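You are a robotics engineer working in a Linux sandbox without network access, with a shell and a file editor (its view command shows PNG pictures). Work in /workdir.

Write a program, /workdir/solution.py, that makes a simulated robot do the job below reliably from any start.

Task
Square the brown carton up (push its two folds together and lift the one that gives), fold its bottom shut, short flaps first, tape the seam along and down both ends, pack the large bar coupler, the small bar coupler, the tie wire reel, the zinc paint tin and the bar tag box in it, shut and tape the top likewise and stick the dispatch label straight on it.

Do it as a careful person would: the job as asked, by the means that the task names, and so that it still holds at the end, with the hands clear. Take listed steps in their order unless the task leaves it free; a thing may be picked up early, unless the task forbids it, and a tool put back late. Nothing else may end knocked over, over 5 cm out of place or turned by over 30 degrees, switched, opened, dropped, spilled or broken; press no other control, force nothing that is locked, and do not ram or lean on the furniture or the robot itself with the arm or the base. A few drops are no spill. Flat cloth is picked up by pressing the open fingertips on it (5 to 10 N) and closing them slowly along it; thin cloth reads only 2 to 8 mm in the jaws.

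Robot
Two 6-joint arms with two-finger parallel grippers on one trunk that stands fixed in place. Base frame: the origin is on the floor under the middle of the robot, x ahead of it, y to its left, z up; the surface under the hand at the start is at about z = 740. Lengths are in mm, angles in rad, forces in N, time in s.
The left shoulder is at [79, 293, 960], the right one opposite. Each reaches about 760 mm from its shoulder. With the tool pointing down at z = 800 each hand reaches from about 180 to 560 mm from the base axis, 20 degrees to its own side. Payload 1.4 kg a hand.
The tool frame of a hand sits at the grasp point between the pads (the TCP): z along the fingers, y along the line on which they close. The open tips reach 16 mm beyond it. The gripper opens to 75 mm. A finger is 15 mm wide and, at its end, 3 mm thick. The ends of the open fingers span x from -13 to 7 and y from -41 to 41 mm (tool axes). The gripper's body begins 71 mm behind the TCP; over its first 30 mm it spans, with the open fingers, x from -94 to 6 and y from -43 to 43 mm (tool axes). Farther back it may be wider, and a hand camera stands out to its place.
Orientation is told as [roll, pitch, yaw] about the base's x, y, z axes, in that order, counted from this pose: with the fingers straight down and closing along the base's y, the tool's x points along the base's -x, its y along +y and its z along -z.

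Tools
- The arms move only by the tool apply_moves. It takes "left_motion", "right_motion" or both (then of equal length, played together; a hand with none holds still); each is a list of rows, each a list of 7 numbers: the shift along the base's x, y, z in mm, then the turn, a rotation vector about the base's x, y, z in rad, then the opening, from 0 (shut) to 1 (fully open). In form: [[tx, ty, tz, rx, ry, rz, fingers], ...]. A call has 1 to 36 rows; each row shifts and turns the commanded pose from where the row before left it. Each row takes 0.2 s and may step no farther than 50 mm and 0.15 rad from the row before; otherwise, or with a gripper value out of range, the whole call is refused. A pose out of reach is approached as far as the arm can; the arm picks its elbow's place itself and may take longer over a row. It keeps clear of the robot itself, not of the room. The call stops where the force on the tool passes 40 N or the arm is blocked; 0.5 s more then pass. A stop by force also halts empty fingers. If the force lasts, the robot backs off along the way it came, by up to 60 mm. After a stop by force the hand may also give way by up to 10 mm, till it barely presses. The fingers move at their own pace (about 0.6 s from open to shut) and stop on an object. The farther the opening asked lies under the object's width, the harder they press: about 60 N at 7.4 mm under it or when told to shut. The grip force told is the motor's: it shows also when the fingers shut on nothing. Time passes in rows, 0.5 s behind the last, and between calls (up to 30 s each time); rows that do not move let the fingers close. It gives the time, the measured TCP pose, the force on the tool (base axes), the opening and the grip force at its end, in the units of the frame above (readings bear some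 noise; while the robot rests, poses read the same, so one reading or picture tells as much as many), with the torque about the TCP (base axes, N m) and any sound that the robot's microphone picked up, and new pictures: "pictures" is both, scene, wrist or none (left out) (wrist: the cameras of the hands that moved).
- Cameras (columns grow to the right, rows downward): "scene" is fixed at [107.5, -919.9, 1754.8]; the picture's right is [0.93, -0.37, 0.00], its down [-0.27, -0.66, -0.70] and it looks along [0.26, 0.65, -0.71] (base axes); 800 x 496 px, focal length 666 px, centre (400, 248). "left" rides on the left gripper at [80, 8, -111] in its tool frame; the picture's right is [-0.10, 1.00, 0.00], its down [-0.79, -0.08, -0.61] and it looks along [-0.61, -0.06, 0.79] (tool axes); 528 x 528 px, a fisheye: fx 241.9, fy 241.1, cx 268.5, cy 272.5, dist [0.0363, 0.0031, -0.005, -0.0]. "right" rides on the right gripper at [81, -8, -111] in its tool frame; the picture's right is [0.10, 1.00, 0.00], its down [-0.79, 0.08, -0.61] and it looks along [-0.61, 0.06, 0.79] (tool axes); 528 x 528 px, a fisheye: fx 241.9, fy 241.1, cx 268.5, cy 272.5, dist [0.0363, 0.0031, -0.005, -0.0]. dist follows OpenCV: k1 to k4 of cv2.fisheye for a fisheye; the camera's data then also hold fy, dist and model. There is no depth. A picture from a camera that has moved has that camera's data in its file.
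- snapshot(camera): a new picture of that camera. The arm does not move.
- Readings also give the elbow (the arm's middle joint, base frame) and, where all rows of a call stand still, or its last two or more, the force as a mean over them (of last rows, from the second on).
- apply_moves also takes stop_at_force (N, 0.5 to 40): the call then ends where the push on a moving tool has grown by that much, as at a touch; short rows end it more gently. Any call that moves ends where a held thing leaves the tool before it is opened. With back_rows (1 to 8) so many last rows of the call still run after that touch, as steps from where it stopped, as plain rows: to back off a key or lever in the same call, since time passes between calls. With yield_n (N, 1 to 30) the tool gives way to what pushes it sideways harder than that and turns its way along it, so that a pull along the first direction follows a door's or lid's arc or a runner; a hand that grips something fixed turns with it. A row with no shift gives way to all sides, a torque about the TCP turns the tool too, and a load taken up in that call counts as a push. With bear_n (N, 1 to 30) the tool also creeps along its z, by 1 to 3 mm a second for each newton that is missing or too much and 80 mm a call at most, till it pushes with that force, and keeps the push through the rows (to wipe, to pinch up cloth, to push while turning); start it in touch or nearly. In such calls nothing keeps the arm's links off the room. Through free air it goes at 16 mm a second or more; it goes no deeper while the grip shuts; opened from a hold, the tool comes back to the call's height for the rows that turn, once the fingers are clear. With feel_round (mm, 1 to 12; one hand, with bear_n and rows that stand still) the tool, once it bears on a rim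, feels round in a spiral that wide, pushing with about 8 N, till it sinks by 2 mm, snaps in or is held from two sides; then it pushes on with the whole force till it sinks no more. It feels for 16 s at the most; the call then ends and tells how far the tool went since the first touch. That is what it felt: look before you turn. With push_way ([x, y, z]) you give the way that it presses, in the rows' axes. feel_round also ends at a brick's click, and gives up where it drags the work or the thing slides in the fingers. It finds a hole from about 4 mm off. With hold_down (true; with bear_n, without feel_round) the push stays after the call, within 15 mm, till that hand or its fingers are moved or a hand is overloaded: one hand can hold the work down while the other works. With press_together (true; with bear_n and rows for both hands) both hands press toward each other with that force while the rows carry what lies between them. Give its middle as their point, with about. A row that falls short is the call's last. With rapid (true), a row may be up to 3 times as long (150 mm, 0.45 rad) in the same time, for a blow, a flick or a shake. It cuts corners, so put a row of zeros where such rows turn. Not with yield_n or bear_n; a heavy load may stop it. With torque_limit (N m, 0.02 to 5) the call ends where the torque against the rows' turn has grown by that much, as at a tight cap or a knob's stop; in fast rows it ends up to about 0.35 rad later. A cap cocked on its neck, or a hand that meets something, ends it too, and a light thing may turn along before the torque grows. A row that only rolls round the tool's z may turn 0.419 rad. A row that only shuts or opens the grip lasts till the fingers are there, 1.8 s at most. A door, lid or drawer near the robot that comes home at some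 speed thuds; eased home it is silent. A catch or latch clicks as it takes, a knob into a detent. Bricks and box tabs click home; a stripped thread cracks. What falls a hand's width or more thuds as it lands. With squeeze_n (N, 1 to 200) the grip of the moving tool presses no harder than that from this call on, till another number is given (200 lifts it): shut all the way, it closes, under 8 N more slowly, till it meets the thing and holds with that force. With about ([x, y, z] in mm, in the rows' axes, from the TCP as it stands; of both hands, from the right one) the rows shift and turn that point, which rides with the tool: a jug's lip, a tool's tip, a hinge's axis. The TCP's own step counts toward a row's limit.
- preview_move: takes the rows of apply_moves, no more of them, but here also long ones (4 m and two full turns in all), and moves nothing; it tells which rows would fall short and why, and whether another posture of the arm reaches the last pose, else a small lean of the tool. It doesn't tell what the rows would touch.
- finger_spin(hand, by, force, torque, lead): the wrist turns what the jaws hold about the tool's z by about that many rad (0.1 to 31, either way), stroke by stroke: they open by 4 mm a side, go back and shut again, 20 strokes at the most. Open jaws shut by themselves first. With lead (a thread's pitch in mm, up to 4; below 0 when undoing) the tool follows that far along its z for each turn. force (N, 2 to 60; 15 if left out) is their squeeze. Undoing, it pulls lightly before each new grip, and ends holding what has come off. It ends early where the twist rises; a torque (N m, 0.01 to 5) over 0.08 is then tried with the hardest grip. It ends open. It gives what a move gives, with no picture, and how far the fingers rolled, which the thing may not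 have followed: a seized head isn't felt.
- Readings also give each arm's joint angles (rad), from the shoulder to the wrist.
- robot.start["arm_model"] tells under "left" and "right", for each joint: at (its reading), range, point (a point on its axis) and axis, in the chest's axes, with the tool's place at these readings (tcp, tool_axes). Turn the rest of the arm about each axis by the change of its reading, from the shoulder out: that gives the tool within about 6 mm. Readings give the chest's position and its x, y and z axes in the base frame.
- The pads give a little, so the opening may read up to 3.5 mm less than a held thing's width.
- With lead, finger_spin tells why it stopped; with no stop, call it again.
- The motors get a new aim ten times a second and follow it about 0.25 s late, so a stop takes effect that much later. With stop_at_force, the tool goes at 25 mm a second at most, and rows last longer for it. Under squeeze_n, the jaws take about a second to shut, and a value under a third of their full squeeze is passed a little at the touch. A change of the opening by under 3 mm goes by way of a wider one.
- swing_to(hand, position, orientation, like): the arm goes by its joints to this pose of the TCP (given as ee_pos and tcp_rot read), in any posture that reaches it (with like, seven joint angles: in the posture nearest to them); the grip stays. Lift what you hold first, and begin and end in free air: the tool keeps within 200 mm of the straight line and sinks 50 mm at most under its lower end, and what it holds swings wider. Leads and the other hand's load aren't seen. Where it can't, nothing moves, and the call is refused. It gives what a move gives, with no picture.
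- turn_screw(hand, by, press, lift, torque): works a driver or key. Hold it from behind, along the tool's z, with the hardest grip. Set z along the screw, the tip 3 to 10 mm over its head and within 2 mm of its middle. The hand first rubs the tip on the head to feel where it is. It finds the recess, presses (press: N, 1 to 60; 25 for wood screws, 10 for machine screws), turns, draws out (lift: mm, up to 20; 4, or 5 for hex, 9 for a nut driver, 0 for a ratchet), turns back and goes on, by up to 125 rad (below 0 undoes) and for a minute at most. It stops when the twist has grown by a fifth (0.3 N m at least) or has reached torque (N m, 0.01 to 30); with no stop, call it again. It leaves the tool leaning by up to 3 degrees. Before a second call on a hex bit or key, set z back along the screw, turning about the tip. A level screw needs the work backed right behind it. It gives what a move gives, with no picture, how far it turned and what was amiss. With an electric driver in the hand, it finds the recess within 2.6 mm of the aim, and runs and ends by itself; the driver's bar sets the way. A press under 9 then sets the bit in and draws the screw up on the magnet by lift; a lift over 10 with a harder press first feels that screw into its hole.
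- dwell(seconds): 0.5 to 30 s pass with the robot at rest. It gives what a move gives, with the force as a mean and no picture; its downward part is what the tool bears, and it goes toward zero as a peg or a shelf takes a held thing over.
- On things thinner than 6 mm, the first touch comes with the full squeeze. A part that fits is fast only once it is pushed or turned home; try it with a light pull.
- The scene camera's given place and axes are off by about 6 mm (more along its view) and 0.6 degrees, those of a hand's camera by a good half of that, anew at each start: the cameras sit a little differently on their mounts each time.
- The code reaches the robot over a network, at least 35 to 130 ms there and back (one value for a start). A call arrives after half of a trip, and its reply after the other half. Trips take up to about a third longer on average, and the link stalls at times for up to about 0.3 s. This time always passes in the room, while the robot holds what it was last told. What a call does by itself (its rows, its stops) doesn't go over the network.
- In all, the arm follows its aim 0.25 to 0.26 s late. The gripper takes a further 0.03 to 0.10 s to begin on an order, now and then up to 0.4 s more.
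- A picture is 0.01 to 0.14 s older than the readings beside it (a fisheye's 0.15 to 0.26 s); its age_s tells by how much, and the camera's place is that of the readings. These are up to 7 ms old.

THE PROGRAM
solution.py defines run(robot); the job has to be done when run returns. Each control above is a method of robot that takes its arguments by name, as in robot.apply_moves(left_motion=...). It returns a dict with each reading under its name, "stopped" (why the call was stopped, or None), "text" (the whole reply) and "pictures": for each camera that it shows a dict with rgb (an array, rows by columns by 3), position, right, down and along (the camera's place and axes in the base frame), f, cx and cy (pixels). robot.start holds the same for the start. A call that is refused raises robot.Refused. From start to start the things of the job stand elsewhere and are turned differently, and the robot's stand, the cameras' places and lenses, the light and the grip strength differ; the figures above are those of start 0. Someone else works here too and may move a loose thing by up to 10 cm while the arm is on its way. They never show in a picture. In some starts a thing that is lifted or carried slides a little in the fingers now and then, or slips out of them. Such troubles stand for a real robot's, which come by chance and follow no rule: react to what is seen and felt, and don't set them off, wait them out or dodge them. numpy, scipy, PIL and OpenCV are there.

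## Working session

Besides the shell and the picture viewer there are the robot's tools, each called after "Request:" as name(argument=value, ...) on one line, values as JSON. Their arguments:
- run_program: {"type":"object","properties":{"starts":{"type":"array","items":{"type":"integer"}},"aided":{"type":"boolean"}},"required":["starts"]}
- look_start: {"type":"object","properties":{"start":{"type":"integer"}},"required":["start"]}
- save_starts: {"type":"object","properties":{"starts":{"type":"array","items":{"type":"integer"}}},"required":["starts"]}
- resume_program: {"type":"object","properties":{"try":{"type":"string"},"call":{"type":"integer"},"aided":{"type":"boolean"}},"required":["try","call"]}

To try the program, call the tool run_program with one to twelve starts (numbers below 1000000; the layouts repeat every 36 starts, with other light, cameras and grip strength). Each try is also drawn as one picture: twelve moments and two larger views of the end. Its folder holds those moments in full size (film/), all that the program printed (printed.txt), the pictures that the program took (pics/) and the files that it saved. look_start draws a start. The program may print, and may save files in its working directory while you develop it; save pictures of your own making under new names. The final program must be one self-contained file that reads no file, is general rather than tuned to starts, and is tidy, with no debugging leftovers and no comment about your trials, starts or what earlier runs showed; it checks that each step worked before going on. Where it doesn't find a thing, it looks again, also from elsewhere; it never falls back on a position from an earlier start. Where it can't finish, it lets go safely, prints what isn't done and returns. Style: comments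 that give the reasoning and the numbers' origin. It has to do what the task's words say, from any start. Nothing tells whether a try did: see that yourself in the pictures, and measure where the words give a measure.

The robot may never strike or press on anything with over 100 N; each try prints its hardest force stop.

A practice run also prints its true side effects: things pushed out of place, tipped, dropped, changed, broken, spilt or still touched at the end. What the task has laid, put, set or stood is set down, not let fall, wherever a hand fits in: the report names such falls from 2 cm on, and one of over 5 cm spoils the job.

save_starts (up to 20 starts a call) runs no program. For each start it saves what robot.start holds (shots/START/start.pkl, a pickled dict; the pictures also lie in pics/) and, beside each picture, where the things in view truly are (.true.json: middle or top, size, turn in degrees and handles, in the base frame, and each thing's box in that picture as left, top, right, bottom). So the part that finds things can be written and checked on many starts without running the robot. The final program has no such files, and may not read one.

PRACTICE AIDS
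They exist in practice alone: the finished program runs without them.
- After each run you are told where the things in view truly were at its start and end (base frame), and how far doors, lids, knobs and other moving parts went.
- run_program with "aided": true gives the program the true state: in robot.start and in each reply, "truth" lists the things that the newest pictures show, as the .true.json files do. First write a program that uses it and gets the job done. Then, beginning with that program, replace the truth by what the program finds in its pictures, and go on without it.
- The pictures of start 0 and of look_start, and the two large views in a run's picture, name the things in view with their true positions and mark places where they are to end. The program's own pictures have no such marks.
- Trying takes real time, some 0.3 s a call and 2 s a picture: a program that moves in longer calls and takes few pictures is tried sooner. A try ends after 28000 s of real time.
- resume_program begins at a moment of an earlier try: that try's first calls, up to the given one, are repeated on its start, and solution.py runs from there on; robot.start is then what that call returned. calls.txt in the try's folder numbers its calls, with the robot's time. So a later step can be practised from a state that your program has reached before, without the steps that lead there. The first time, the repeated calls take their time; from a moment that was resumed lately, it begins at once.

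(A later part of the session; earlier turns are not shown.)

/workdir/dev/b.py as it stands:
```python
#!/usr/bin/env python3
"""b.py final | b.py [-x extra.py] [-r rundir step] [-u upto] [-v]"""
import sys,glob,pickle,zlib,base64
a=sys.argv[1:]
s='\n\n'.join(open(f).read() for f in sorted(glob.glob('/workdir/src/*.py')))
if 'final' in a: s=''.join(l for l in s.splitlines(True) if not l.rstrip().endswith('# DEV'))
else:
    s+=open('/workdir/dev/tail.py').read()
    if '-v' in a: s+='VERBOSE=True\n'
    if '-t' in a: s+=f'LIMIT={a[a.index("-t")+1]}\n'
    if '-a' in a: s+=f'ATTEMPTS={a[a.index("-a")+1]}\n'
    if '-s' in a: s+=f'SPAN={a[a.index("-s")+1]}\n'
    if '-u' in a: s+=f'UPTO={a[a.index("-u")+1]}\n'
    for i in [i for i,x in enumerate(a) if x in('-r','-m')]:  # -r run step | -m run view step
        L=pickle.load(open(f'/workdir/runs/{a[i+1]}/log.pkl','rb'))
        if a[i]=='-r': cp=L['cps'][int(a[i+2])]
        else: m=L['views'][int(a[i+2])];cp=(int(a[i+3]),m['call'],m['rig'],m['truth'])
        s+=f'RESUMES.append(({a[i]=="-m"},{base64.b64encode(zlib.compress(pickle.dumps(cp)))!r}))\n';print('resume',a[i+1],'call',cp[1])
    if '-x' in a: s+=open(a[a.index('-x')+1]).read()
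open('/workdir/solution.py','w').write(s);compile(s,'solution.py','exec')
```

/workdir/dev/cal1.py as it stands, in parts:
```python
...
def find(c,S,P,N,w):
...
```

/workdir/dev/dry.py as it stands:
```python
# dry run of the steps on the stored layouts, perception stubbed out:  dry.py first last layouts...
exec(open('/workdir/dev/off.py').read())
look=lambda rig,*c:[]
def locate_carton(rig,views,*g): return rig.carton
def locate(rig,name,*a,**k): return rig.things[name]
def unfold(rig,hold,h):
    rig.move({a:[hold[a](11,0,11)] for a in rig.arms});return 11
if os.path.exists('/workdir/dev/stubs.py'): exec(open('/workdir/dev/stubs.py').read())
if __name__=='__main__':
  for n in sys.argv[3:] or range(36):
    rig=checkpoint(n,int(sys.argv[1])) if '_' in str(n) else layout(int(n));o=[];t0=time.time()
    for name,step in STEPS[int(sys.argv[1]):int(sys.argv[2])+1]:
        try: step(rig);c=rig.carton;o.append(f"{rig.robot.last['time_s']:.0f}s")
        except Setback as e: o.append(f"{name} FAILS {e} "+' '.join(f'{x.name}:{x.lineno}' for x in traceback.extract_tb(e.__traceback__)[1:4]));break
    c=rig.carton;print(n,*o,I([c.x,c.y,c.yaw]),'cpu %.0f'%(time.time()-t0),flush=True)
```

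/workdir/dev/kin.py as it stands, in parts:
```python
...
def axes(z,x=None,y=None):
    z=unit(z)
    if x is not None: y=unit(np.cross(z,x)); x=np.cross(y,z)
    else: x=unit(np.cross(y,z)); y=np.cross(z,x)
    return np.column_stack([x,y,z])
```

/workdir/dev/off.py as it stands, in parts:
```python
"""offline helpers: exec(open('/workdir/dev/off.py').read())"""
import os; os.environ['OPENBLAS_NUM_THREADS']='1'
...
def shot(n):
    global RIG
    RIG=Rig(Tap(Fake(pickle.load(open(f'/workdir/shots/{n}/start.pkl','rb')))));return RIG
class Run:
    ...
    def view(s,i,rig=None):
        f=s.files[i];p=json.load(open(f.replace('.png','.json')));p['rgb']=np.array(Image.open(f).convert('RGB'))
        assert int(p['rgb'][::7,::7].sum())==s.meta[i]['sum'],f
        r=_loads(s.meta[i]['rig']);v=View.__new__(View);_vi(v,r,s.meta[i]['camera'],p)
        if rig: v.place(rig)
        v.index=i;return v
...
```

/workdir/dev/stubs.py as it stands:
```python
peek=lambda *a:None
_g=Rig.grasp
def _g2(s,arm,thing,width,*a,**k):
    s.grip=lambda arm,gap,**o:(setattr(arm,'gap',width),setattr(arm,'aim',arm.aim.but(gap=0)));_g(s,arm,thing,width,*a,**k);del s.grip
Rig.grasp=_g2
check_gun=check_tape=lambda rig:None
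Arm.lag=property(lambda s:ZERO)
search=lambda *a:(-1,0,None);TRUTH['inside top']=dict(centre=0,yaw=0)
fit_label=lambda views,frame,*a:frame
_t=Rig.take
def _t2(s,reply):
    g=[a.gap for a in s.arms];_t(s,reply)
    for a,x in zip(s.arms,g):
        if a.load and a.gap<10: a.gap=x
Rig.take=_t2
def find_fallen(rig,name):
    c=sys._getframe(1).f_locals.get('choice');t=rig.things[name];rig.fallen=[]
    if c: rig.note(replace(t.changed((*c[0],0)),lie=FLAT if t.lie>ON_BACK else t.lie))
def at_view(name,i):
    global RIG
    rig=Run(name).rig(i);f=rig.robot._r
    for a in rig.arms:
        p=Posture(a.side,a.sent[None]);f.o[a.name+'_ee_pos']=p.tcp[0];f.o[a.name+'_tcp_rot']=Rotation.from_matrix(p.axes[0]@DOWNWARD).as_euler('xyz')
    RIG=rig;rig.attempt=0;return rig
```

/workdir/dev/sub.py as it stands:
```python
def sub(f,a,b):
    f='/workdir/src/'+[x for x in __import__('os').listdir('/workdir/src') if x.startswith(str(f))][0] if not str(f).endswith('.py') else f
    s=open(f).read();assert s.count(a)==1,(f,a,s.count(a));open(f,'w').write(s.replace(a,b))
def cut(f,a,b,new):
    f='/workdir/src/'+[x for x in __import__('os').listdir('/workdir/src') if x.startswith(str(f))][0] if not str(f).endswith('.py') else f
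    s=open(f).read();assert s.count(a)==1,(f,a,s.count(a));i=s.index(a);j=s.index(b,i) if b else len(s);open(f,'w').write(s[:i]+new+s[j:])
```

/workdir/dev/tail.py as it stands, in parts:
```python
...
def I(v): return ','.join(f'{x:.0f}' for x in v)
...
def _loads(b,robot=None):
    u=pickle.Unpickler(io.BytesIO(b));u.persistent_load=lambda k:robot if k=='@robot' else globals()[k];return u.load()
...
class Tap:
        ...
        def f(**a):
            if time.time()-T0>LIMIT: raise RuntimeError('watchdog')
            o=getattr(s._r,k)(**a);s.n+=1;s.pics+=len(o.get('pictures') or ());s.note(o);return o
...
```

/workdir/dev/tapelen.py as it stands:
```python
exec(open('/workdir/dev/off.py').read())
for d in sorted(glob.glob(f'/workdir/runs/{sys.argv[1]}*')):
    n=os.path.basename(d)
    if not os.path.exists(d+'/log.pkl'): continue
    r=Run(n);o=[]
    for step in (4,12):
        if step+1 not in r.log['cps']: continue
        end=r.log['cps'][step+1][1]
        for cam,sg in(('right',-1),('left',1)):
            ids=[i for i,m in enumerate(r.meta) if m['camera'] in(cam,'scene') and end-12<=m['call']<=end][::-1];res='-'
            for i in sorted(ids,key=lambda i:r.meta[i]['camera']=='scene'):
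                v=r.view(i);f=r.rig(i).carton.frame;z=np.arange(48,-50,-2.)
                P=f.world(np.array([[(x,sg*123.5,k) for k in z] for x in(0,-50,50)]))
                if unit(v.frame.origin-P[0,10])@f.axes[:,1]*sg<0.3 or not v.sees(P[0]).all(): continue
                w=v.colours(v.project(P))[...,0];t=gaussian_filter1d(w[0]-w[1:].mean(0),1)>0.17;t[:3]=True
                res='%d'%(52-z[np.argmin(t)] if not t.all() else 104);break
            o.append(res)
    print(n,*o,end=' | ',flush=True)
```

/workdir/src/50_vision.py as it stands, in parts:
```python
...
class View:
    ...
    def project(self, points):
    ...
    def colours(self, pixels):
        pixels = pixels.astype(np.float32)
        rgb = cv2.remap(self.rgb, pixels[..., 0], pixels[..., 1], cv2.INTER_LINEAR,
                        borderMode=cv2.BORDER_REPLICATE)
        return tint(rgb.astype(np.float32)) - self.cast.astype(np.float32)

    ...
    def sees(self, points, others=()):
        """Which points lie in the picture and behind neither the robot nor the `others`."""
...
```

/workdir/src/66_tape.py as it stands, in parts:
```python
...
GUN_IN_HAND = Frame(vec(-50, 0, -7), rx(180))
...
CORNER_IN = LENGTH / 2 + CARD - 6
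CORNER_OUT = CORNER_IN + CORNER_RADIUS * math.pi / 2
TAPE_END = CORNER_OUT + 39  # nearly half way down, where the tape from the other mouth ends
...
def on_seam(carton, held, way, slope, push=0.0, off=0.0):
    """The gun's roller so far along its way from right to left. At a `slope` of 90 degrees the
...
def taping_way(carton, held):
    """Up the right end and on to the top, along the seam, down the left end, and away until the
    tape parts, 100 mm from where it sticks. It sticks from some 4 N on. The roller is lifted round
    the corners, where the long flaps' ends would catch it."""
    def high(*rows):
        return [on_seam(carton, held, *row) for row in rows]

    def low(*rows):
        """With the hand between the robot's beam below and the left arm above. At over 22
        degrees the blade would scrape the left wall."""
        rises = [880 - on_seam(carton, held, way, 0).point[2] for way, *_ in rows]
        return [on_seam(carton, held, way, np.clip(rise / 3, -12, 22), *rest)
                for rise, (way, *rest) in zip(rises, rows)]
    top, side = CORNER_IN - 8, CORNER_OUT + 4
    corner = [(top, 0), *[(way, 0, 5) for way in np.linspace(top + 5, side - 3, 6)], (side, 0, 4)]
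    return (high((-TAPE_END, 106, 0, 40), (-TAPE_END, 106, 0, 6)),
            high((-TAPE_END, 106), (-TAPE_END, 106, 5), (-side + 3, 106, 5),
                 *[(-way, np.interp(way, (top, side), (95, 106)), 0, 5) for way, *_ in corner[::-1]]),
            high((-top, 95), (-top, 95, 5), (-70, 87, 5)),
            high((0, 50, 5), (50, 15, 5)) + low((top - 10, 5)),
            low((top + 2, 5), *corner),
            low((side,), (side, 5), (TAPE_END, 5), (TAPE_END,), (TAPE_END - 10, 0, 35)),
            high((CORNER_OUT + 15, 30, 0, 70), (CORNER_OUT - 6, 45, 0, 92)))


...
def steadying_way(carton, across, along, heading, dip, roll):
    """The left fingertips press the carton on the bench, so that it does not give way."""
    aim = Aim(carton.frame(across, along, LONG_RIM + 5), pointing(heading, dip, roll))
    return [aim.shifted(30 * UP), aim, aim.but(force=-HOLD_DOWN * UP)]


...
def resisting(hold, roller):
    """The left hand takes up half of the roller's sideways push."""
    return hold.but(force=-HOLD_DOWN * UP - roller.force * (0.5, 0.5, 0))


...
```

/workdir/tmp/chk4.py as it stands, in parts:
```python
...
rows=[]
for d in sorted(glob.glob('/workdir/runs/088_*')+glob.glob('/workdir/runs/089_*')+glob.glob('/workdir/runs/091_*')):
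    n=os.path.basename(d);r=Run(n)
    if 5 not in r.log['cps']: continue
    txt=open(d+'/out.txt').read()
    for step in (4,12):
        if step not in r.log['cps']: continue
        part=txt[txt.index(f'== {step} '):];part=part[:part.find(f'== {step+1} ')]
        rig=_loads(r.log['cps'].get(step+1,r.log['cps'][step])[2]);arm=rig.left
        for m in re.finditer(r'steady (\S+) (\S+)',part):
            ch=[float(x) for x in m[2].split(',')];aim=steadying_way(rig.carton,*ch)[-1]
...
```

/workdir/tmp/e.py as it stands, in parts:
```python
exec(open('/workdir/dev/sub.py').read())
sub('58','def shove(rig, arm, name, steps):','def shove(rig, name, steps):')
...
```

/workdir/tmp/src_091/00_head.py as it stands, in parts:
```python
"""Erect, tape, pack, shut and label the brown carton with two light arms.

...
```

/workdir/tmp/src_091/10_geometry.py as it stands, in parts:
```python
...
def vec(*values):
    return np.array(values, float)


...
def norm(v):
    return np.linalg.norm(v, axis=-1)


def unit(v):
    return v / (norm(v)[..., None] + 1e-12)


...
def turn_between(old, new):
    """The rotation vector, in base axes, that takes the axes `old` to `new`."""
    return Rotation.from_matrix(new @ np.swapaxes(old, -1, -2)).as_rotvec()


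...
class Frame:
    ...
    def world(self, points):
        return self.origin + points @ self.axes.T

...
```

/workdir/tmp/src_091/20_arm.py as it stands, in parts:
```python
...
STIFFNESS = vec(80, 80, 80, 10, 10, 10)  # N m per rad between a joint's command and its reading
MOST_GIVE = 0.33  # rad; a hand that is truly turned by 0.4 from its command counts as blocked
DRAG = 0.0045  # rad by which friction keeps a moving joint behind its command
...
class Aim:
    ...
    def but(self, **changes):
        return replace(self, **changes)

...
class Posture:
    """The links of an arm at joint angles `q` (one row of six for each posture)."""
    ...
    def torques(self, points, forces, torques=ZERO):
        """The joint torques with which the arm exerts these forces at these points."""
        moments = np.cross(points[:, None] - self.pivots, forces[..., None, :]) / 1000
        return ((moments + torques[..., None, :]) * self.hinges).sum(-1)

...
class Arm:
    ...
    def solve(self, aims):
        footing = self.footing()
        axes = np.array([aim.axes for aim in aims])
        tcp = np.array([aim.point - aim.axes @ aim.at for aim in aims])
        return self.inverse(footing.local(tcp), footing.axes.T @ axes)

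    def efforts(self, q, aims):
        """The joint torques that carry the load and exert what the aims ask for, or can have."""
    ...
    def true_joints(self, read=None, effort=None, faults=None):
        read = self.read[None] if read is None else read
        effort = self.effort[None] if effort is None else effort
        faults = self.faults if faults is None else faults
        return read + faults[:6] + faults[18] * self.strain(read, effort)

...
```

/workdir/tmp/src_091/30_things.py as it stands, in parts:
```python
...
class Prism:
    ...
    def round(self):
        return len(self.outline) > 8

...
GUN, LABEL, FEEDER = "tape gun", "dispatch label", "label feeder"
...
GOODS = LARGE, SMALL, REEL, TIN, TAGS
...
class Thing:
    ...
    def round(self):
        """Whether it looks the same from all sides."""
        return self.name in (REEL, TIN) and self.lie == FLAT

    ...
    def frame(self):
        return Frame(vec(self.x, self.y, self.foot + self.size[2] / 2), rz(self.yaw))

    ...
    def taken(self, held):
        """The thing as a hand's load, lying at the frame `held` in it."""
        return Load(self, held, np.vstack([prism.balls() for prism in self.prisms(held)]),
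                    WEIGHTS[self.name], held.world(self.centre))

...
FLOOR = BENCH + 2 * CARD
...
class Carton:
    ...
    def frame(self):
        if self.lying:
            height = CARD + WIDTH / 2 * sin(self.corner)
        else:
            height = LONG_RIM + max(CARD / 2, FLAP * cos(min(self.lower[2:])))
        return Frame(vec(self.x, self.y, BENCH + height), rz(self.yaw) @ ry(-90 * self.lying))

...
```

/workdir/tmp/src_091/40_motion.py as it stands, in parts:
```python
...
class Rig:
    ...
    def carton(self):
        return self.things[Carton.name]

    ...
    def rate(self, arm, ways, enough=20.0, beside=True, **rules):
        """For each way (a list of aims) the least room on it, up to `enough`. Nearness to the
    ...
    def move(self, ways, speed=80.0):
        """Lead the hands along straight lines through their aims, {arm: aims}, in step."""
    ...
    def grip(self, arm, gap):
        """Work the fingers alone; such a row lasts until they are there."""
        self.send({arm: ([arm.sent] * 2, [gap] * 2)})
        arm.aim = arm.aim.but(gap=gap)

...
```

```bash
cd /workdir; cat > tmp/chk5.py <<'E'
exec(open('/workdir/dev/off.py').read())
for d in sorted(glob.glob('/workdir/runs/089_*')+glob.glob('/workdir/runs/091_*')):
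    n=os.path.basename(d);r=Run(n)
    if 5 not in r.log['cps']: continue
    txt=open(d+'/out.txt').read();o=[]
    for step in (4,12):
        if step+1 not in r.log['cps']: continue
        part=txt[txt.index(f'== {step} '):];part=part[:part.find(f'== {step+1} ')]
        rig=_loads(r.log['cps'][step+1][2]);arm=rig.left
        m=list(re.finditer(r'steady (\S+) (\S+)',part))[-1]
        ch=[float(x) for x in m[2].split(',')];aim=resisting(steadying_way(rig.carton,*ch)[-1],on_seam(rig.carton,GUN_IN_HAND,TAPE_END,0,5))
        q=arm.solve([aim])[0];e=arm.efforts(q,[aim]);Q=Posture(arm.side,q)
        full=Q.torques(aim.point[None],aim.force[None],aim.torque[None])
        a,b=r.log['cps'][step][3]['brown carton'],r.log['cps'][step+1][3]['brown carton']
        end=r.log['cps'][step+1][1];res='-'
        ids=[i for i,m in enumerate(r.meta) if m['camera'] in('left','scene') and end-12<=m['call']<=end][::-1]
        for i in sorted(ids,key=lambda i:r.meta[i]['camera']=='scene'):
            v=r.view(i);f=r.rig(i).carton.frame;z=np.arange(48,-50,-2.)
            P=f.world(np.array([[(x,123.5,k) for k in z] for x in(0,-50,50)]))
            if unit(v.frame.origin-P[0,10])@f.axes[:,1]<0.3 or not v.sees(P[0]).all(): continue
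            w=v.colours(v.project(P))[...,0];t=gaussian_filter1d(w[0]-w[1:].mean(0),1)>0.17;t[:3]=True
            res='%d'%(52-z[np.argmin(t)] if not t.all() else 104);break
        o.append('%4.1fN shift %-7s yaw %2.0f len %3s'%(16*norm(e[0])/norm(full[0]),I((vec(*b['centre'])-a['centre'])[:2]),b['yaw']-a['yaw'],res))
    print('%-12s'%n,*o,sep=' | ')
E
timeout 500 python3 tmp/chk5.py
```

```text
089_start16  | 11.6N shift 0,-1    yaw  1 len  64
089_start2   | 14.9N shift -1,-1   yaw -1 len  64 | 14.1N shift 2,-3    yaw  0 len 104
089_start23  | 12.5N shift 2,1     yaw  0 len  62 | 11.3N shift 2,-2    yaw  0 len 104
089_start27  | 16.0N shift 1,0     yaw  1 len  62 | 15.4N shift -3,15   yaw  3 len  42
089_start28  | 12.6N shift 0,1     yaw -1 len  64
089_start30  | 15.9N shift -2,1    yaw  1 len  66 | 14.8N shift 0,-2    yaw  0 len  46
089_start31  | 14.8N shift 6,0     yaw  0 len  40 | 15.3N shift 0,0     yaw  0 len  42
089_start32  | 12.7N shift 3,0     yaw  0 len  62 | 11.6N shift 0,0     yaw  0 len 104
089_start33  | 11.0N shift 13,-10  yaw  7 len  60 | 10.1N shift 0,-2    yaw  0 len 104
089_start34  | 12.5N shift -1,0    yaw  0 len  42 | 12.0N shift 1,-2    yaw  0 len  44
089_start35  | 13.3N shift 0,0     yaw  0 len  62 | 11.8N shift 2,-1    yaw -1 len 104
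091_start37  | 13.4N shift 0,1     yaw -1 len  64 | 12.0N shift -1,-1   yaw  0 len 104
091_start39  | 11.4N shift -1,-1   yaw  1 len  64 | 11.4N shift -1,1    yaw  0 len  42
091_start40  | 14.3N shift -2,0    yaw  0 len  64 | 12.9N shift 1,-2    yaw -1 len 104
091_start41  | 13.2N shift 1,0     yaw  0 len  64 | 13.1N shift 1,0     yaw  1 len 104
091_start42  | 13.2N shift -1,2    yaw -1 len  62 | 12.1N shift 0,0     yaw  1 len 104
091_start43  | 14.7N shift 1,1     yaw  0 len  44 | 13.4N shift 1,-2    yaw -1 len  42
091_start45  | 12.4N shift 0,1     yaw  0 len  20 | 12.9N shift 0,-1    yaw  0 len 104
091_start46  | 12.5N shift 0,1     yaw  0 len  62 | 11.7N shift 2,-4    yaw -1 len 104
091_start47  | 10.2N shift -3,-2   yaw -1 len  62 |  9.3N shift 1,-2    yaw -1 len 104
091_start52  | 11.4N shift -1,-1   yaw  1 len  42 | 10.7N shift 2,-1    yaw  0 len  40
```

```bash
cd /workdir && python3 dev/tapelen.py 091; echo; cat > tmp/chk6.py <<'E'
exec(open('/workdir/dev/off.py').read())
for n in ('091_start37','091_start39','091_start43','091_start45','091_start47','091_start52','089_start31','089_start34','089_start23','089_start33'):
    r=Run(n);o=[]
    for step in (5,13):
        rig=_loads(r.log['cps'][step][2],shot(0).robot);c=rig.carton;t=copy.copy(rig.right);t.load=Thing(GUN,0,0,0).taken(GUN_IN_HAND)
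        def low(way,*rest):
            rise=880-on_seam(c,GUN_IN_HAND,way,0).point[2];return on_seam(c,GUN_IN_HAND,way,np.clip(rise/3,-12,22),*rest)
        ways=[[low(TAPE_END+d,p)] for d,p in((0,5),(0,6.5),(10,5),(10,6.5))]+[[on_seam(c,GUN_IN_HAND,-TAPE_END-d,106,5)] for d in (0,10)]
        o.append(I(rig.rate(t,ways,enough=40,ignore=('carton',GUN,*GOODS),beside=False))+' z%.0f'%ways[0][0].point[2])
    print(n,*o,sep=' | ')
E
python3 tmp/chk6.py; grep -n "^LONG_RIM\|^LENGTH\|^ROLLER\|HEIGHT" src/30_things.py | head
```

```text
091_start37 60 64 104 104 | 091_start39 66 64 104 42 | 091_start40 62 64 104 104 | 091_start41 58 64 104 104 | 091_start42 62 62 104 104 | 091_start43 64 44 104 42 | 091_start44 | 091_start45 62 20 104 104 | 091_start46 - 62 104 104 | 091_start47 58 62 104 104 | 091_start52 62 42 104 40 | 091_start54 | 
091_start37 | 23,23,25,25,40,40 z884 | 11,11,2,2,22,16 z800
091_start39 | 30,28,31,28,40,40 z884 | 35,32,35,32,18,12 z800
091_start43 | 24,22,24,22,38,35 z884 | 40,38,36,36,24,18 z800
091_start45 | 20,20,23,23,40,40 z884 | 34,32,34,32,23,17 z800
091_start47 | 28,25,28,26,40,38 z884 | 31,31,24,24,27,21 z800
091_start52 | 30,27,30,27,40,40 z884 | 37,37,31,31,24,18 z800
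089_start31 | 27,26,28,26,40,40 z884 | 37,36,36,36,27,22 z800
089_start34 | 27,24,27,24,40,40 z884 | 39,36,34,34,25,19 z800
089_start23 | 22,19,22,19,39,36 z884 | 36,34,32,32,17,12 z800
089_start33 | 35,33,35,34,40,40 z884 | 39,39,33,33,26,20 z800
67:ROLLER, ROLLER_RADIUS = vec(227.5, -32, 0), 12.0
132:LENGTH, WIDTH, CARD, FLAP = 240.0, 170.0, 3.5, 86.0  # inside sizes, card thickness, flap depth
133:LONG_RIM, SHORT_RIM = 50.5, 47.0  # from the walls' middle to the long and short flaps' creases
```

```bash
cd /workdir && cat > tmp/chk7.py <<'E'
exec(open('/workdir/dev/off.py').read())
from collections import defaultdict
S=defaultdict(list)
for d in sorted(glob.glob('/workdir/runs/089_*')+glob.glob('/workdir/runs/091_*')):
    n=os.path.basename(d);r=Run(n)
    if 5 not in r.log['cps']: continue
    rig=_loads(r.log['cps'][5][2]);calls=[(v[1],k) for k,v in r.log['cps'].items()];M=defaultdict(float)
    for name,c,cmd,read,e in r.log['fric']:
        arm=getattr(rig,name);step=max(k for x,k in calls if x<c)
        P=Posture(arm.side,np.array([cmd[-1],arm.true_joints(read[None],e[None])[0]]));M[step,name]=max(M[step,name],norm(turn_between(P.axes[0],P.axes[1])))
    for k,v in M.items(): S[k].append(v)
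for k in sorted(S):
    if max(S[k])>0.24: print(k,np.round(np.percentile(S[k],[50,80,90,100]),3).tolist())
E
python3 tmp/chk7.py
```

```text
(4, 'left') [0.344, 0.355, 0.362, 0.383]
(4, 'right') [0.166, 0.212, 0.238, 0.256]
(12, 'left') [0.331, 0.341, 0.346, 0.368]
(12, 'right') [0.168, 0.209, 0.221, 0.247]
```

```bash
cd /workdir && python3 - <<'E'
exec(open('/workdir/dev/sub.py').read())
sub(20,"MOST_GIVE = 0.33  # rad; a hand that is truly turned by 0.4 from its command counts as blocked","MOST_GIVE = 0.29  # rad; a hand that is truly turned by 0.4 from its command counts as blocked")
sub(66,"""            low((side,), (side, 5), (TAPE_END, 5), (TAPE_END,), (TAPE_END - 10, 0, 35)),""",
"""            low((side,), (side, 6), (last, 6), (last,), (TAPE_END - 10, 0, 35)),""")
sub(66,"""    top, side = CORNER_IN - 8, CORNER_OUT + 4
""","""    top, side = CORNER_IN - 8, CORNER_OUT + 4
    last = TAPE_END + 7  # at this end no tail of tape lies ahead of the roller
""")
E
cat src/68_pack.py
```

```text
# ---------------------------------------------------------------------------------------------
# Packing
# ---------------------------------------------------------------------------------------------

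# Between the upright flaps the hand has little room, and the left end must stay free for the short
# flap there to be bent down. This layout leaves the most room by the shapes of hand and goods.
# For each good: the turn of the grip (see at_good) and the choice for `stowing`.
SLOTS = {LARGE: (90, vec(-14, -97, 0, 91, 36, -2, 3, 8)),
         SMALL: (0, vec(35, 24, 0, 91, -4, -15, -12, -8)),
         REEL: (0, vec(50, -43, 0, 129, 20, -10, -10, 2)),
         TIN: (0, vec(-20, -50, 0, 89, 18, -2, 4, 10)),
         TAGS: (0, vec(-19, 13, 0, 90, -9, 0, 1, 16))}
HANDOVER = 360, 90  # the middle of what both hands reach from above
# Heights and tilts on the way in: high up, the wrist cannot bend far enough to point straight down.
SHAFT = (215, 20), (170, 10), (120, 0), (45, 0)


def grip_width(good, turn):
    return good.size[0 if turn > 45 else 1]


def at_good(good, turn, pitch, lean=0.0, play=20.0):
    """The open fingers around a good, their tips 5 mm above its foot. At a `turn` of 0 they close
    across it, at 90 on its ends. `pitch` tilts the hand alone, `lean` the good with it. Tilted back
    by more than 48 degrees, the hand grips higher up, as its camera would meet the bench."""
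    width, height = grip_width(good, turn), good.size[2]
    axes = rz(good.yaw + turn) @ rx(lean) @ ry(pitch) @ DOWNWARD
    at = vec(-2.5, 0, TIP[2] - min(height / 2 - 5, 15) / cos(pitch))
    return Aim(vec(good.x, good.y, good.foot + (height * cos(lean) + width * abs(sin(lean))) / 2),
               axes, min(width + play, FULL_GAP), at=at + 2.4 * min(pitch + 48, 0) * UP @ axes)


def fetching_way(good, turn, pitch, spin=0.0):
    aim = at_good(good.changed((0, 0, spin)), turn, pitch)
    return [aim.shifted(z * UP) for z in (80, good.size[2] + 3, 0)]


def raised(aim, z, tilt):
    return aim.shifted(z * UP).but(axes=ry(-tilt) @ aim.axes)


def spins(good):
    """The turns about the upright after which a good looks the same."""
    return [(spin,) for spin in range(0, 360, 15 if good.round else 180)]


def all_grips(good):
    both = good.name in (LARGE, SMALL) and good.lie == FLAT
    return itertools.product((0, 90) if both else (0,), (-54, *range(-48, 37, 12)))


def fetching_room(rig, arm, goods, grip, gone=()):
    """For each of these places of a good, the room that the hand has to take or leave it there."""
    ways = [fetching_way(good, *grip, *spin) for good in goods for spin in spins(good)]
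    return rig.rate(arm, ways, ignore=(goods[0].name, "carton lower", *gone), touch=("bench",),
                    beside=[PARKED[rig.other(arm).name]]).reshape(len(goods), -1).max(1)


def best_room(rig, arm, good, gone=()):
    return max(fetching_room(rig, arm, [good], grip, gone)[0] for grip in all_grips(good))


def fetch(rig, arm, name, grip, least=-3):
    def way(_, spin):
        return fetching_way(rig.things[name], *grip, spin)

    park(rig, rig.other(arm))
    spin, = line_up(rig, partial(locate, rig, name), way, spins(rig.things[name]), [arm], least=least,
                    ignore=(name, "carton lower"), touch=("bench",))[arm]
    good, aims = rig.things[name], way(arm, spin)
    held = Frame(aims[-1].at, aims[-1].axes.T @ rz(good.yaw + spin))
    take(rig, arm, name, grip_width(good, grip[0]), held, aims[1:], *aims[-3::-1])


def free_places(rig, good, margin=50):
    """Places for a good, so far from the bench's edge and with room for the fingers around it."""
    points = np.array(list(itertools.product(range(180, 600, 20), range(-160, 500, 20), [BENCH + 15])))
    room = np.min([shape.distance(points) for shape in rig.obstacles((good.name,))], 0)
    return [replace(good, x=x, y=y, foot=BENCH)
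            for x, y, _ in points[(room > 58) & (rig.bench.distance(points) < -margin)]]


def leave(rig, arm):
    """Set the held good down on the bench, as near to the left hand as there is room."""
    held = arm.load.frame

    def way(place):
        aim = Aim(place.frame.origin, place.frame.axes @ held.axes.T, min(arm.gap + 20, FULL_GAP),
                  at=held.origin)
        return [aim.shifted(80 * UP), aim.shifted(35 * UP), aim]

    places = [(replace(place, yaw=yaw),) for place in free_places(rig, arm.load.thing)[::3]
              for yaw in range(0, 360, 30)]
    place, = rig.best(arm, way, places,
                      lambda place: norm((place.frame.origin - rig.left.aim.point)[:2]) / 20,
                      touch=("bench",))
    rig.travel({arm: way(place)[0].but(gap=0)}, pace=0.7)
    put(rig, arm, place, way(place), way(place)[:1])


def shift(rig, arm, places, merits):
    """Move a good to the best of the places that the hand can. It returns whether it could."""
    free_up(rig, places[0].name, partial(best_room, rig, arm))
    good, options = rig.things[places[0].name], []
    for grip in all_grips(good):
        here = fetching_room(rig, arm, [good], grip)[0]
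        if here > 2:
            room = np.minimum(here, fetching_room(rig, arm, places, grip))
            scores = np.where(room > 2, room + merits - abs(grip[1]) / 12 - grip[0] / 45, -np.inf)
            options.append((scores.max(), scores.argmax(), grip))
    score, index, grip = max(options, default=(-np.inf, 0, 0))
    if score == -np.inf:
        return False
    print("  shift", good.name, grip, I([places[index].x, places[index].y, places[index].yaw, score]))  # DEV
    fetch(rig, arm, good.name, grip)
    place = replace(places[index], lie=arm.load.thing.lie)  # as it was seen from close by
    way = partial(fetching_way, place, *grip)
    aims = way(*rig.best(arm, way, spins(place), least=-5, touch=("bench",)))
    rig.travel({arm: aims[0].but(gap=0)}, pace=0.7)
    put(rig, arm, place, aims, aims[:1])
    return True


def make_room(rig, room, *wanted):
    """Put goods aside, away from the carton and from the `wanted` places of things, for as long as
    they keep room(goods taken as gone) below zero."""
    for _ in GOODS:
        if room(()) >= 0 or room([good.name for good in rig.loose]) < room(()) + 1:
            return
        zone = [prism for thing in (rig.carton, *wanted) for prism in thing.prisms()]

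        def distance(good):
            return min(prism.distance(good.frame.origin) for prism in zone)

        good = max(rig.loose, key=lambda good: room((good.name,)) - distance(good) / 100)
        places = sorted((place for place in free_places(rig, good)
                         if place.y > 110 and distance(place) > 100), key=partial(apart, good))
        places = [place.changed((0, 0, turn)) for place in places[:60:2]
                  for turn in (0, -45, 45, 90)[:1 if good.round else 4]]
        if not (places and shift(rig, rig.left, places, vec(*[-apart(good, p) / 20 for p in places]))):
            raise Setback(f"the {good.name} is in the way")


def gather(rig):
    """Bring over what only the right hand reaches, while the carton is flat and not in its way.
    As there is no later chance, the soft arm may brush what lies beside it."""
    for good in rig.loose:
        room, grip = max((fetching_room(rig, rig.right, [good], grip)[0], grip) for grip in all_grips(good))
        if best_room(rig, rig.left, good, GOODS) < -20 and room > -8:
            fetch(rig, rig.right, good.name, grip, -10)
            leave(rig, rig.right)


def stowing(carton, good, choice):
    """The good in its place, and the ways down and up again. It comes down a little beside its
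    place, where there is more room, and goes the rest just above the floor."""
    x, y, z, heading, pitch, lean, *beside = choice
    turn, (x, y, _) = SLOTS[good.name][0] * (good.lie == FLAT), carton.ground(x, y, 0)
    good = replace(good, x=x, y=y, yaw=carton.yaw + heading - turn, foot=FLOOR + z)
    aim, step = at_good(good, turn, pitch, lean, play=8), carton.ground.axes @ vec(*beside, 0)
    shaft = [raised(aim.shifted(step), max(high - z, 45), tilt) for high, tilt in SHAFT]
    return (good, [*shaft, aim.shifted(step + 6 * UP), aim.shifted(4 * UP), aim],
            [aim.shifted(33 * UP), *shaft[::-1]])


def plan_stowing(rig, good):
    """Suit a good's slot to where the carton and the other goods are. If a fallen good has taken
    the slot, this one goes on top of that."""
    carton, right = rig.carton, rig.right
    others = [shape for shape in rig.obstacles(("carton lower", "carton upper"))
              if shape.distance(carton.frame.origin) < 150]
    rules = {"touch": ("bench",), "beside": False}

    def rooms(choices):
        goods, downs, ups = zip(*[stowing(carton, good, choice) for choice in choices])
        hulls = np.array([each.prisms()[0].hull() for each in goods])
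        steps = np.array([down[-3].point - down[-1].point for down in downs])
        # Brushing something sideways does no harm, coming down on it does.
        return np.min([
            rig.rate(right, [down[:5] for down in downs], ignore=("carton lower", *GOODS), **rules),
            rig.rate(right, [[down[-3], down[-1], up[0]] for down, up in zip(downs, ups)],
                     ignore=("carton lower",), **rules) + 5,
            flap_room(carton, hulls) - 2,
            *[shape.distance(hulls).min(1) + 6 for shape in others],
            *[shape.distance(hulls + steps[:, None]).min(1) for shape in others]], 0)

    def merits(slot, choices):
        room = rooms(choices)
        return (np.minimum(room, 8) + 0.3 * room
                - np.abs(choices - slot) @ vec(0.4, 0.4, 0, 0.02, 0.1, 0.1, 0, 0))

    for level in sorted({0, *[each.foot + each.size[2] - FLOOR for each in rig.packed]}):
        slot = SLOTS[good.name][1] + np.r_[level * UP, [0] * 5]
        _, choice = rig.hunt(partial(merits, slot), [slot], vec(3, 3, 0, 7, 3, 3, 4, 4),
                             np.geomspace(1.5, 0.2, 7))
        print("  stow", good.name, I(rooms([choice])), I(choice))  # DEV
        if rooms([choice])[0] > -4:
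            return choice
    raise Setback(f"there is no room for the {good.name} in the carton")


def flap_room(carton, hulls):
    """How far goods keep from where the left flap swings."""
    return norm(carton.flap("left", 0).local(hulls)[..., ::2]).min(-1) - FLAP


def pass_on(rig, arm, name, grips):
    """Lay a good where the right hand can take it with one of the grips."""
    make_room(rig, lambda gone: best_room(rig, arm, rig.things[name], gone) - 2.5)
    spot = Thing(name, *HANDOVER, 0)
    for berth, margin in ((0, 50), (0, 35), (75, 35), (115, 25)):
        make_room(rig, lambda gone: min([apart(spot, good) - berth for good in rig.loose
                                         if good.name not in (name, *gone)] + [1]), spot)
        good = rig.things[name]
        places = [replace(place, yaw=yaw)
                  for place in sorted(free_places(rig, good, margin), key=partial(apart, spot))[:40]
                  for yaw in range(0, 180, 180 if good.round else 15)]
        for grip in grips:
            room = fetching_room(rig, rig.right, places, grip)
            some = np.argsort(-room.round(), kind="stable")[:min((room > 9).sum(), 20 if good.round else 120)]
            if len(some) and shift(rig, arm, [places[i] for i in some], room[some]):
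                return
    raise Setback(f"the {name} cannot be passed to the right hand")


def take_up(rig, name):
    """Take a good into the right hand, in the grip that its slot calls for."""
    turn, pitch = SLOTS[name][0] * (rig.things[name].lie == FLAT), SLOTS[name][1][4]
    # Held by its ends, a coupler may be set down on the next of its six flats.
    grips = [(turn, pitch - 60), (turn, pitch)][turn == 0:]
    for _ in range(3):
        good = rig.things[name]
        room = [fetching_room(rig, rig.right, [good], grip)[0] for grip in grips]
        if max(room) > 4:
            break
        pass_on(rig, rig.right if good.y < -60 else rig.left, name, grips)
    fetch(rig, rig.right, name, grips[np.argmax(np.minimum(room, 10))])


def fishing_way(good, turn, choice):
    """Down into the carton where there is room, over to a good, and down around its upper part."""
    spin, pitch, lean, ahead, rise, play, *beside = choice
    aim = at_good(good.changed((0, 0, spin)), turn, pitch, lean, play)
    aim, over = aim.but(at=aim.at + vec(ahead, 0, 0) - rise * UP @ aim.axes), good.size[2] - rise + 3
    return [*[raised(aim.shifted(vec(*beside, -rise)), *each) for each in SHAFT[:-1]],
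            aim.shifted(vec(*beside, over + 10)), aim.shifted(over * UP), aim]


def fish_out(rig, name):
    """Take a good out of the carton into which it has fallen, so that it can be set down properly.
    Near a wall the hand may push the flaps 12 mm aside, and the shutting fingers may have to turn
    the good by 25 degrees and tilt it by 15."""
    right, good, rules = rig.right, rig.things[name], {"touch": ("bench",), "beside": False}

    def merits(turn, choices):
        ways = [fishing_way(good, turn, choice) for choice in choices]
        room = np.min([rig.rate(right, [way[part] for way in ways], ignore=ignore, **rules) + give
                       for part, ignore, give in ((slice(4), ("carton lower",), 0),
                                                  (slice(4, 6), ("carton lower", "carton upper"), 0),
                                                  (slice(5, 6), ("carton lower",), 12))], 0)
        # The tips must come 16 mm below the top, and well below the middle of a round side.
        highest = good.size[2] - (42 if turn and good.lie == ON_SIDE else 21)
        strains = np.c_[wrap(choices[:, 0], 180) * (not good.round), choices[:, 2:5]]
        return np.minimum(room, 6) + 0.1 * room - np.maximum(np.abs(strains) - (25, 15, 6, highest), 0).sum(1)

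    inward = 0.3 * (rig.carton.frame.origin - good.frame.origin)[:2]
    choices = [(spin + skew, pitch, lean, 0, 5, 30, *inward) for spin, in spins(good)
               for skew, pitch, lean in itertools.product((-25, 0, 25), (-24, 0, 24), (-12, 0, 12))]
    turns = (0,) if good.round or good.lie == ON_END or name == TAGS else (0, 90)
    merit, choice, turn = max(((*rig.hunt(partial(merits, turn), choices, vec(8, 6, 5, 3, 3, 6, 10, 10),
                                          np.geomspace(2, 0.2, 12)), turn) for turn in turns),
                              key=lambda find: find[0])
    print("  fish", I([merit, turn]), I(choice))  # DEV
    if merit < -8:
        raise Setback(f"the hand does not fit in beside the {name}")
    park(rig, rig.left)
    line_up(rig, partial(locate, rig, name), lambda _: fishing_way(rig.things[name], turn, choice)[:1],
            [()], [right], least=-8)
    aims = fishing_way(rig.things[name], turn, choice)
    held = Frame(aims[-1].at, at_good(good, turn, choice[1]).axes.T @ rz(good.yaw))
    take(rig, right, name, grip_width(good, turn), held, aims[1:], *aims[-2::-1])


def pack(rig, name):
    right = rig.right
    if not right.load and rig.things[name] in rig.packed:
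        if name not in rig.dropped:
            return
        if rig.attempt > 5:
            print(f"The {name} stays in the carton as it has fallen.")
            return
        fish_out(rig, name)
    if right.load and name in rig.dropped:  # that grip does not suit the slot
        leave(rig, right)
    if not right.load:
        put_right(rig)
        take_up(rig, name)
    good = right.load.thing
    slot = plan_stowing(rig, good)
    line_up(rig, partial(locate_carton, rig),
            lambda _: [stowing(rig.carton, good, slot)[1][0].but(gap=0)], [()], [right], least=-4)
    put(rig, right, *stowing(rig.carton, good, plan_stowing(rig, good)))
    # The hand has felt it arrive. Where the camera sees it, too, that tells its place better.
    merit, _, seen = search(rig, look(rig, "right"), rig.things[name], 15)
    if merit > 0.05:
        rig.note(seen)
```

```bash
cd /workdir && cat > dev/x_drop.py <<'E'
_put=put;DONE=[]
def put(rig,arm,thing,down,up):
    k=int(abs(rig.robot.start['left_ee_pos'][0])*10+abs(rig.robot.start['right_ee_pos'][1])*10)
    if thing.name==GOODS[k%5] and thing.foot>=FLOOR and not DONE:
        DONE.append(1);print('HOOK drop',thing.name,k//5%3)
        rig.move({arm:[a.but(gap=0) for a in down[:1+k//5%3]]})
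        rig.grip(arm,min(arm.gap+10,75));rig.grip(arm,0)
    _put(rig,arm,thing,down,up)
E
timeout 280 python3 dev/dry.py 1 14 0 13 2>&1 | grep -v "^  " ; python3 dev/b.py -t 4500 -x dev/x_drop.py
```

```text
0 24s 38s 75s 184s 216s 264s 310s 331s 377s 424s 460s 571s 610s 665s 460,-137,6 cpu 85
13 32s 47s 82s 192s 224s 270s 318s 364s 411s 457s 493s 605s 642s 697s 460,-137,6 cpu 94
```

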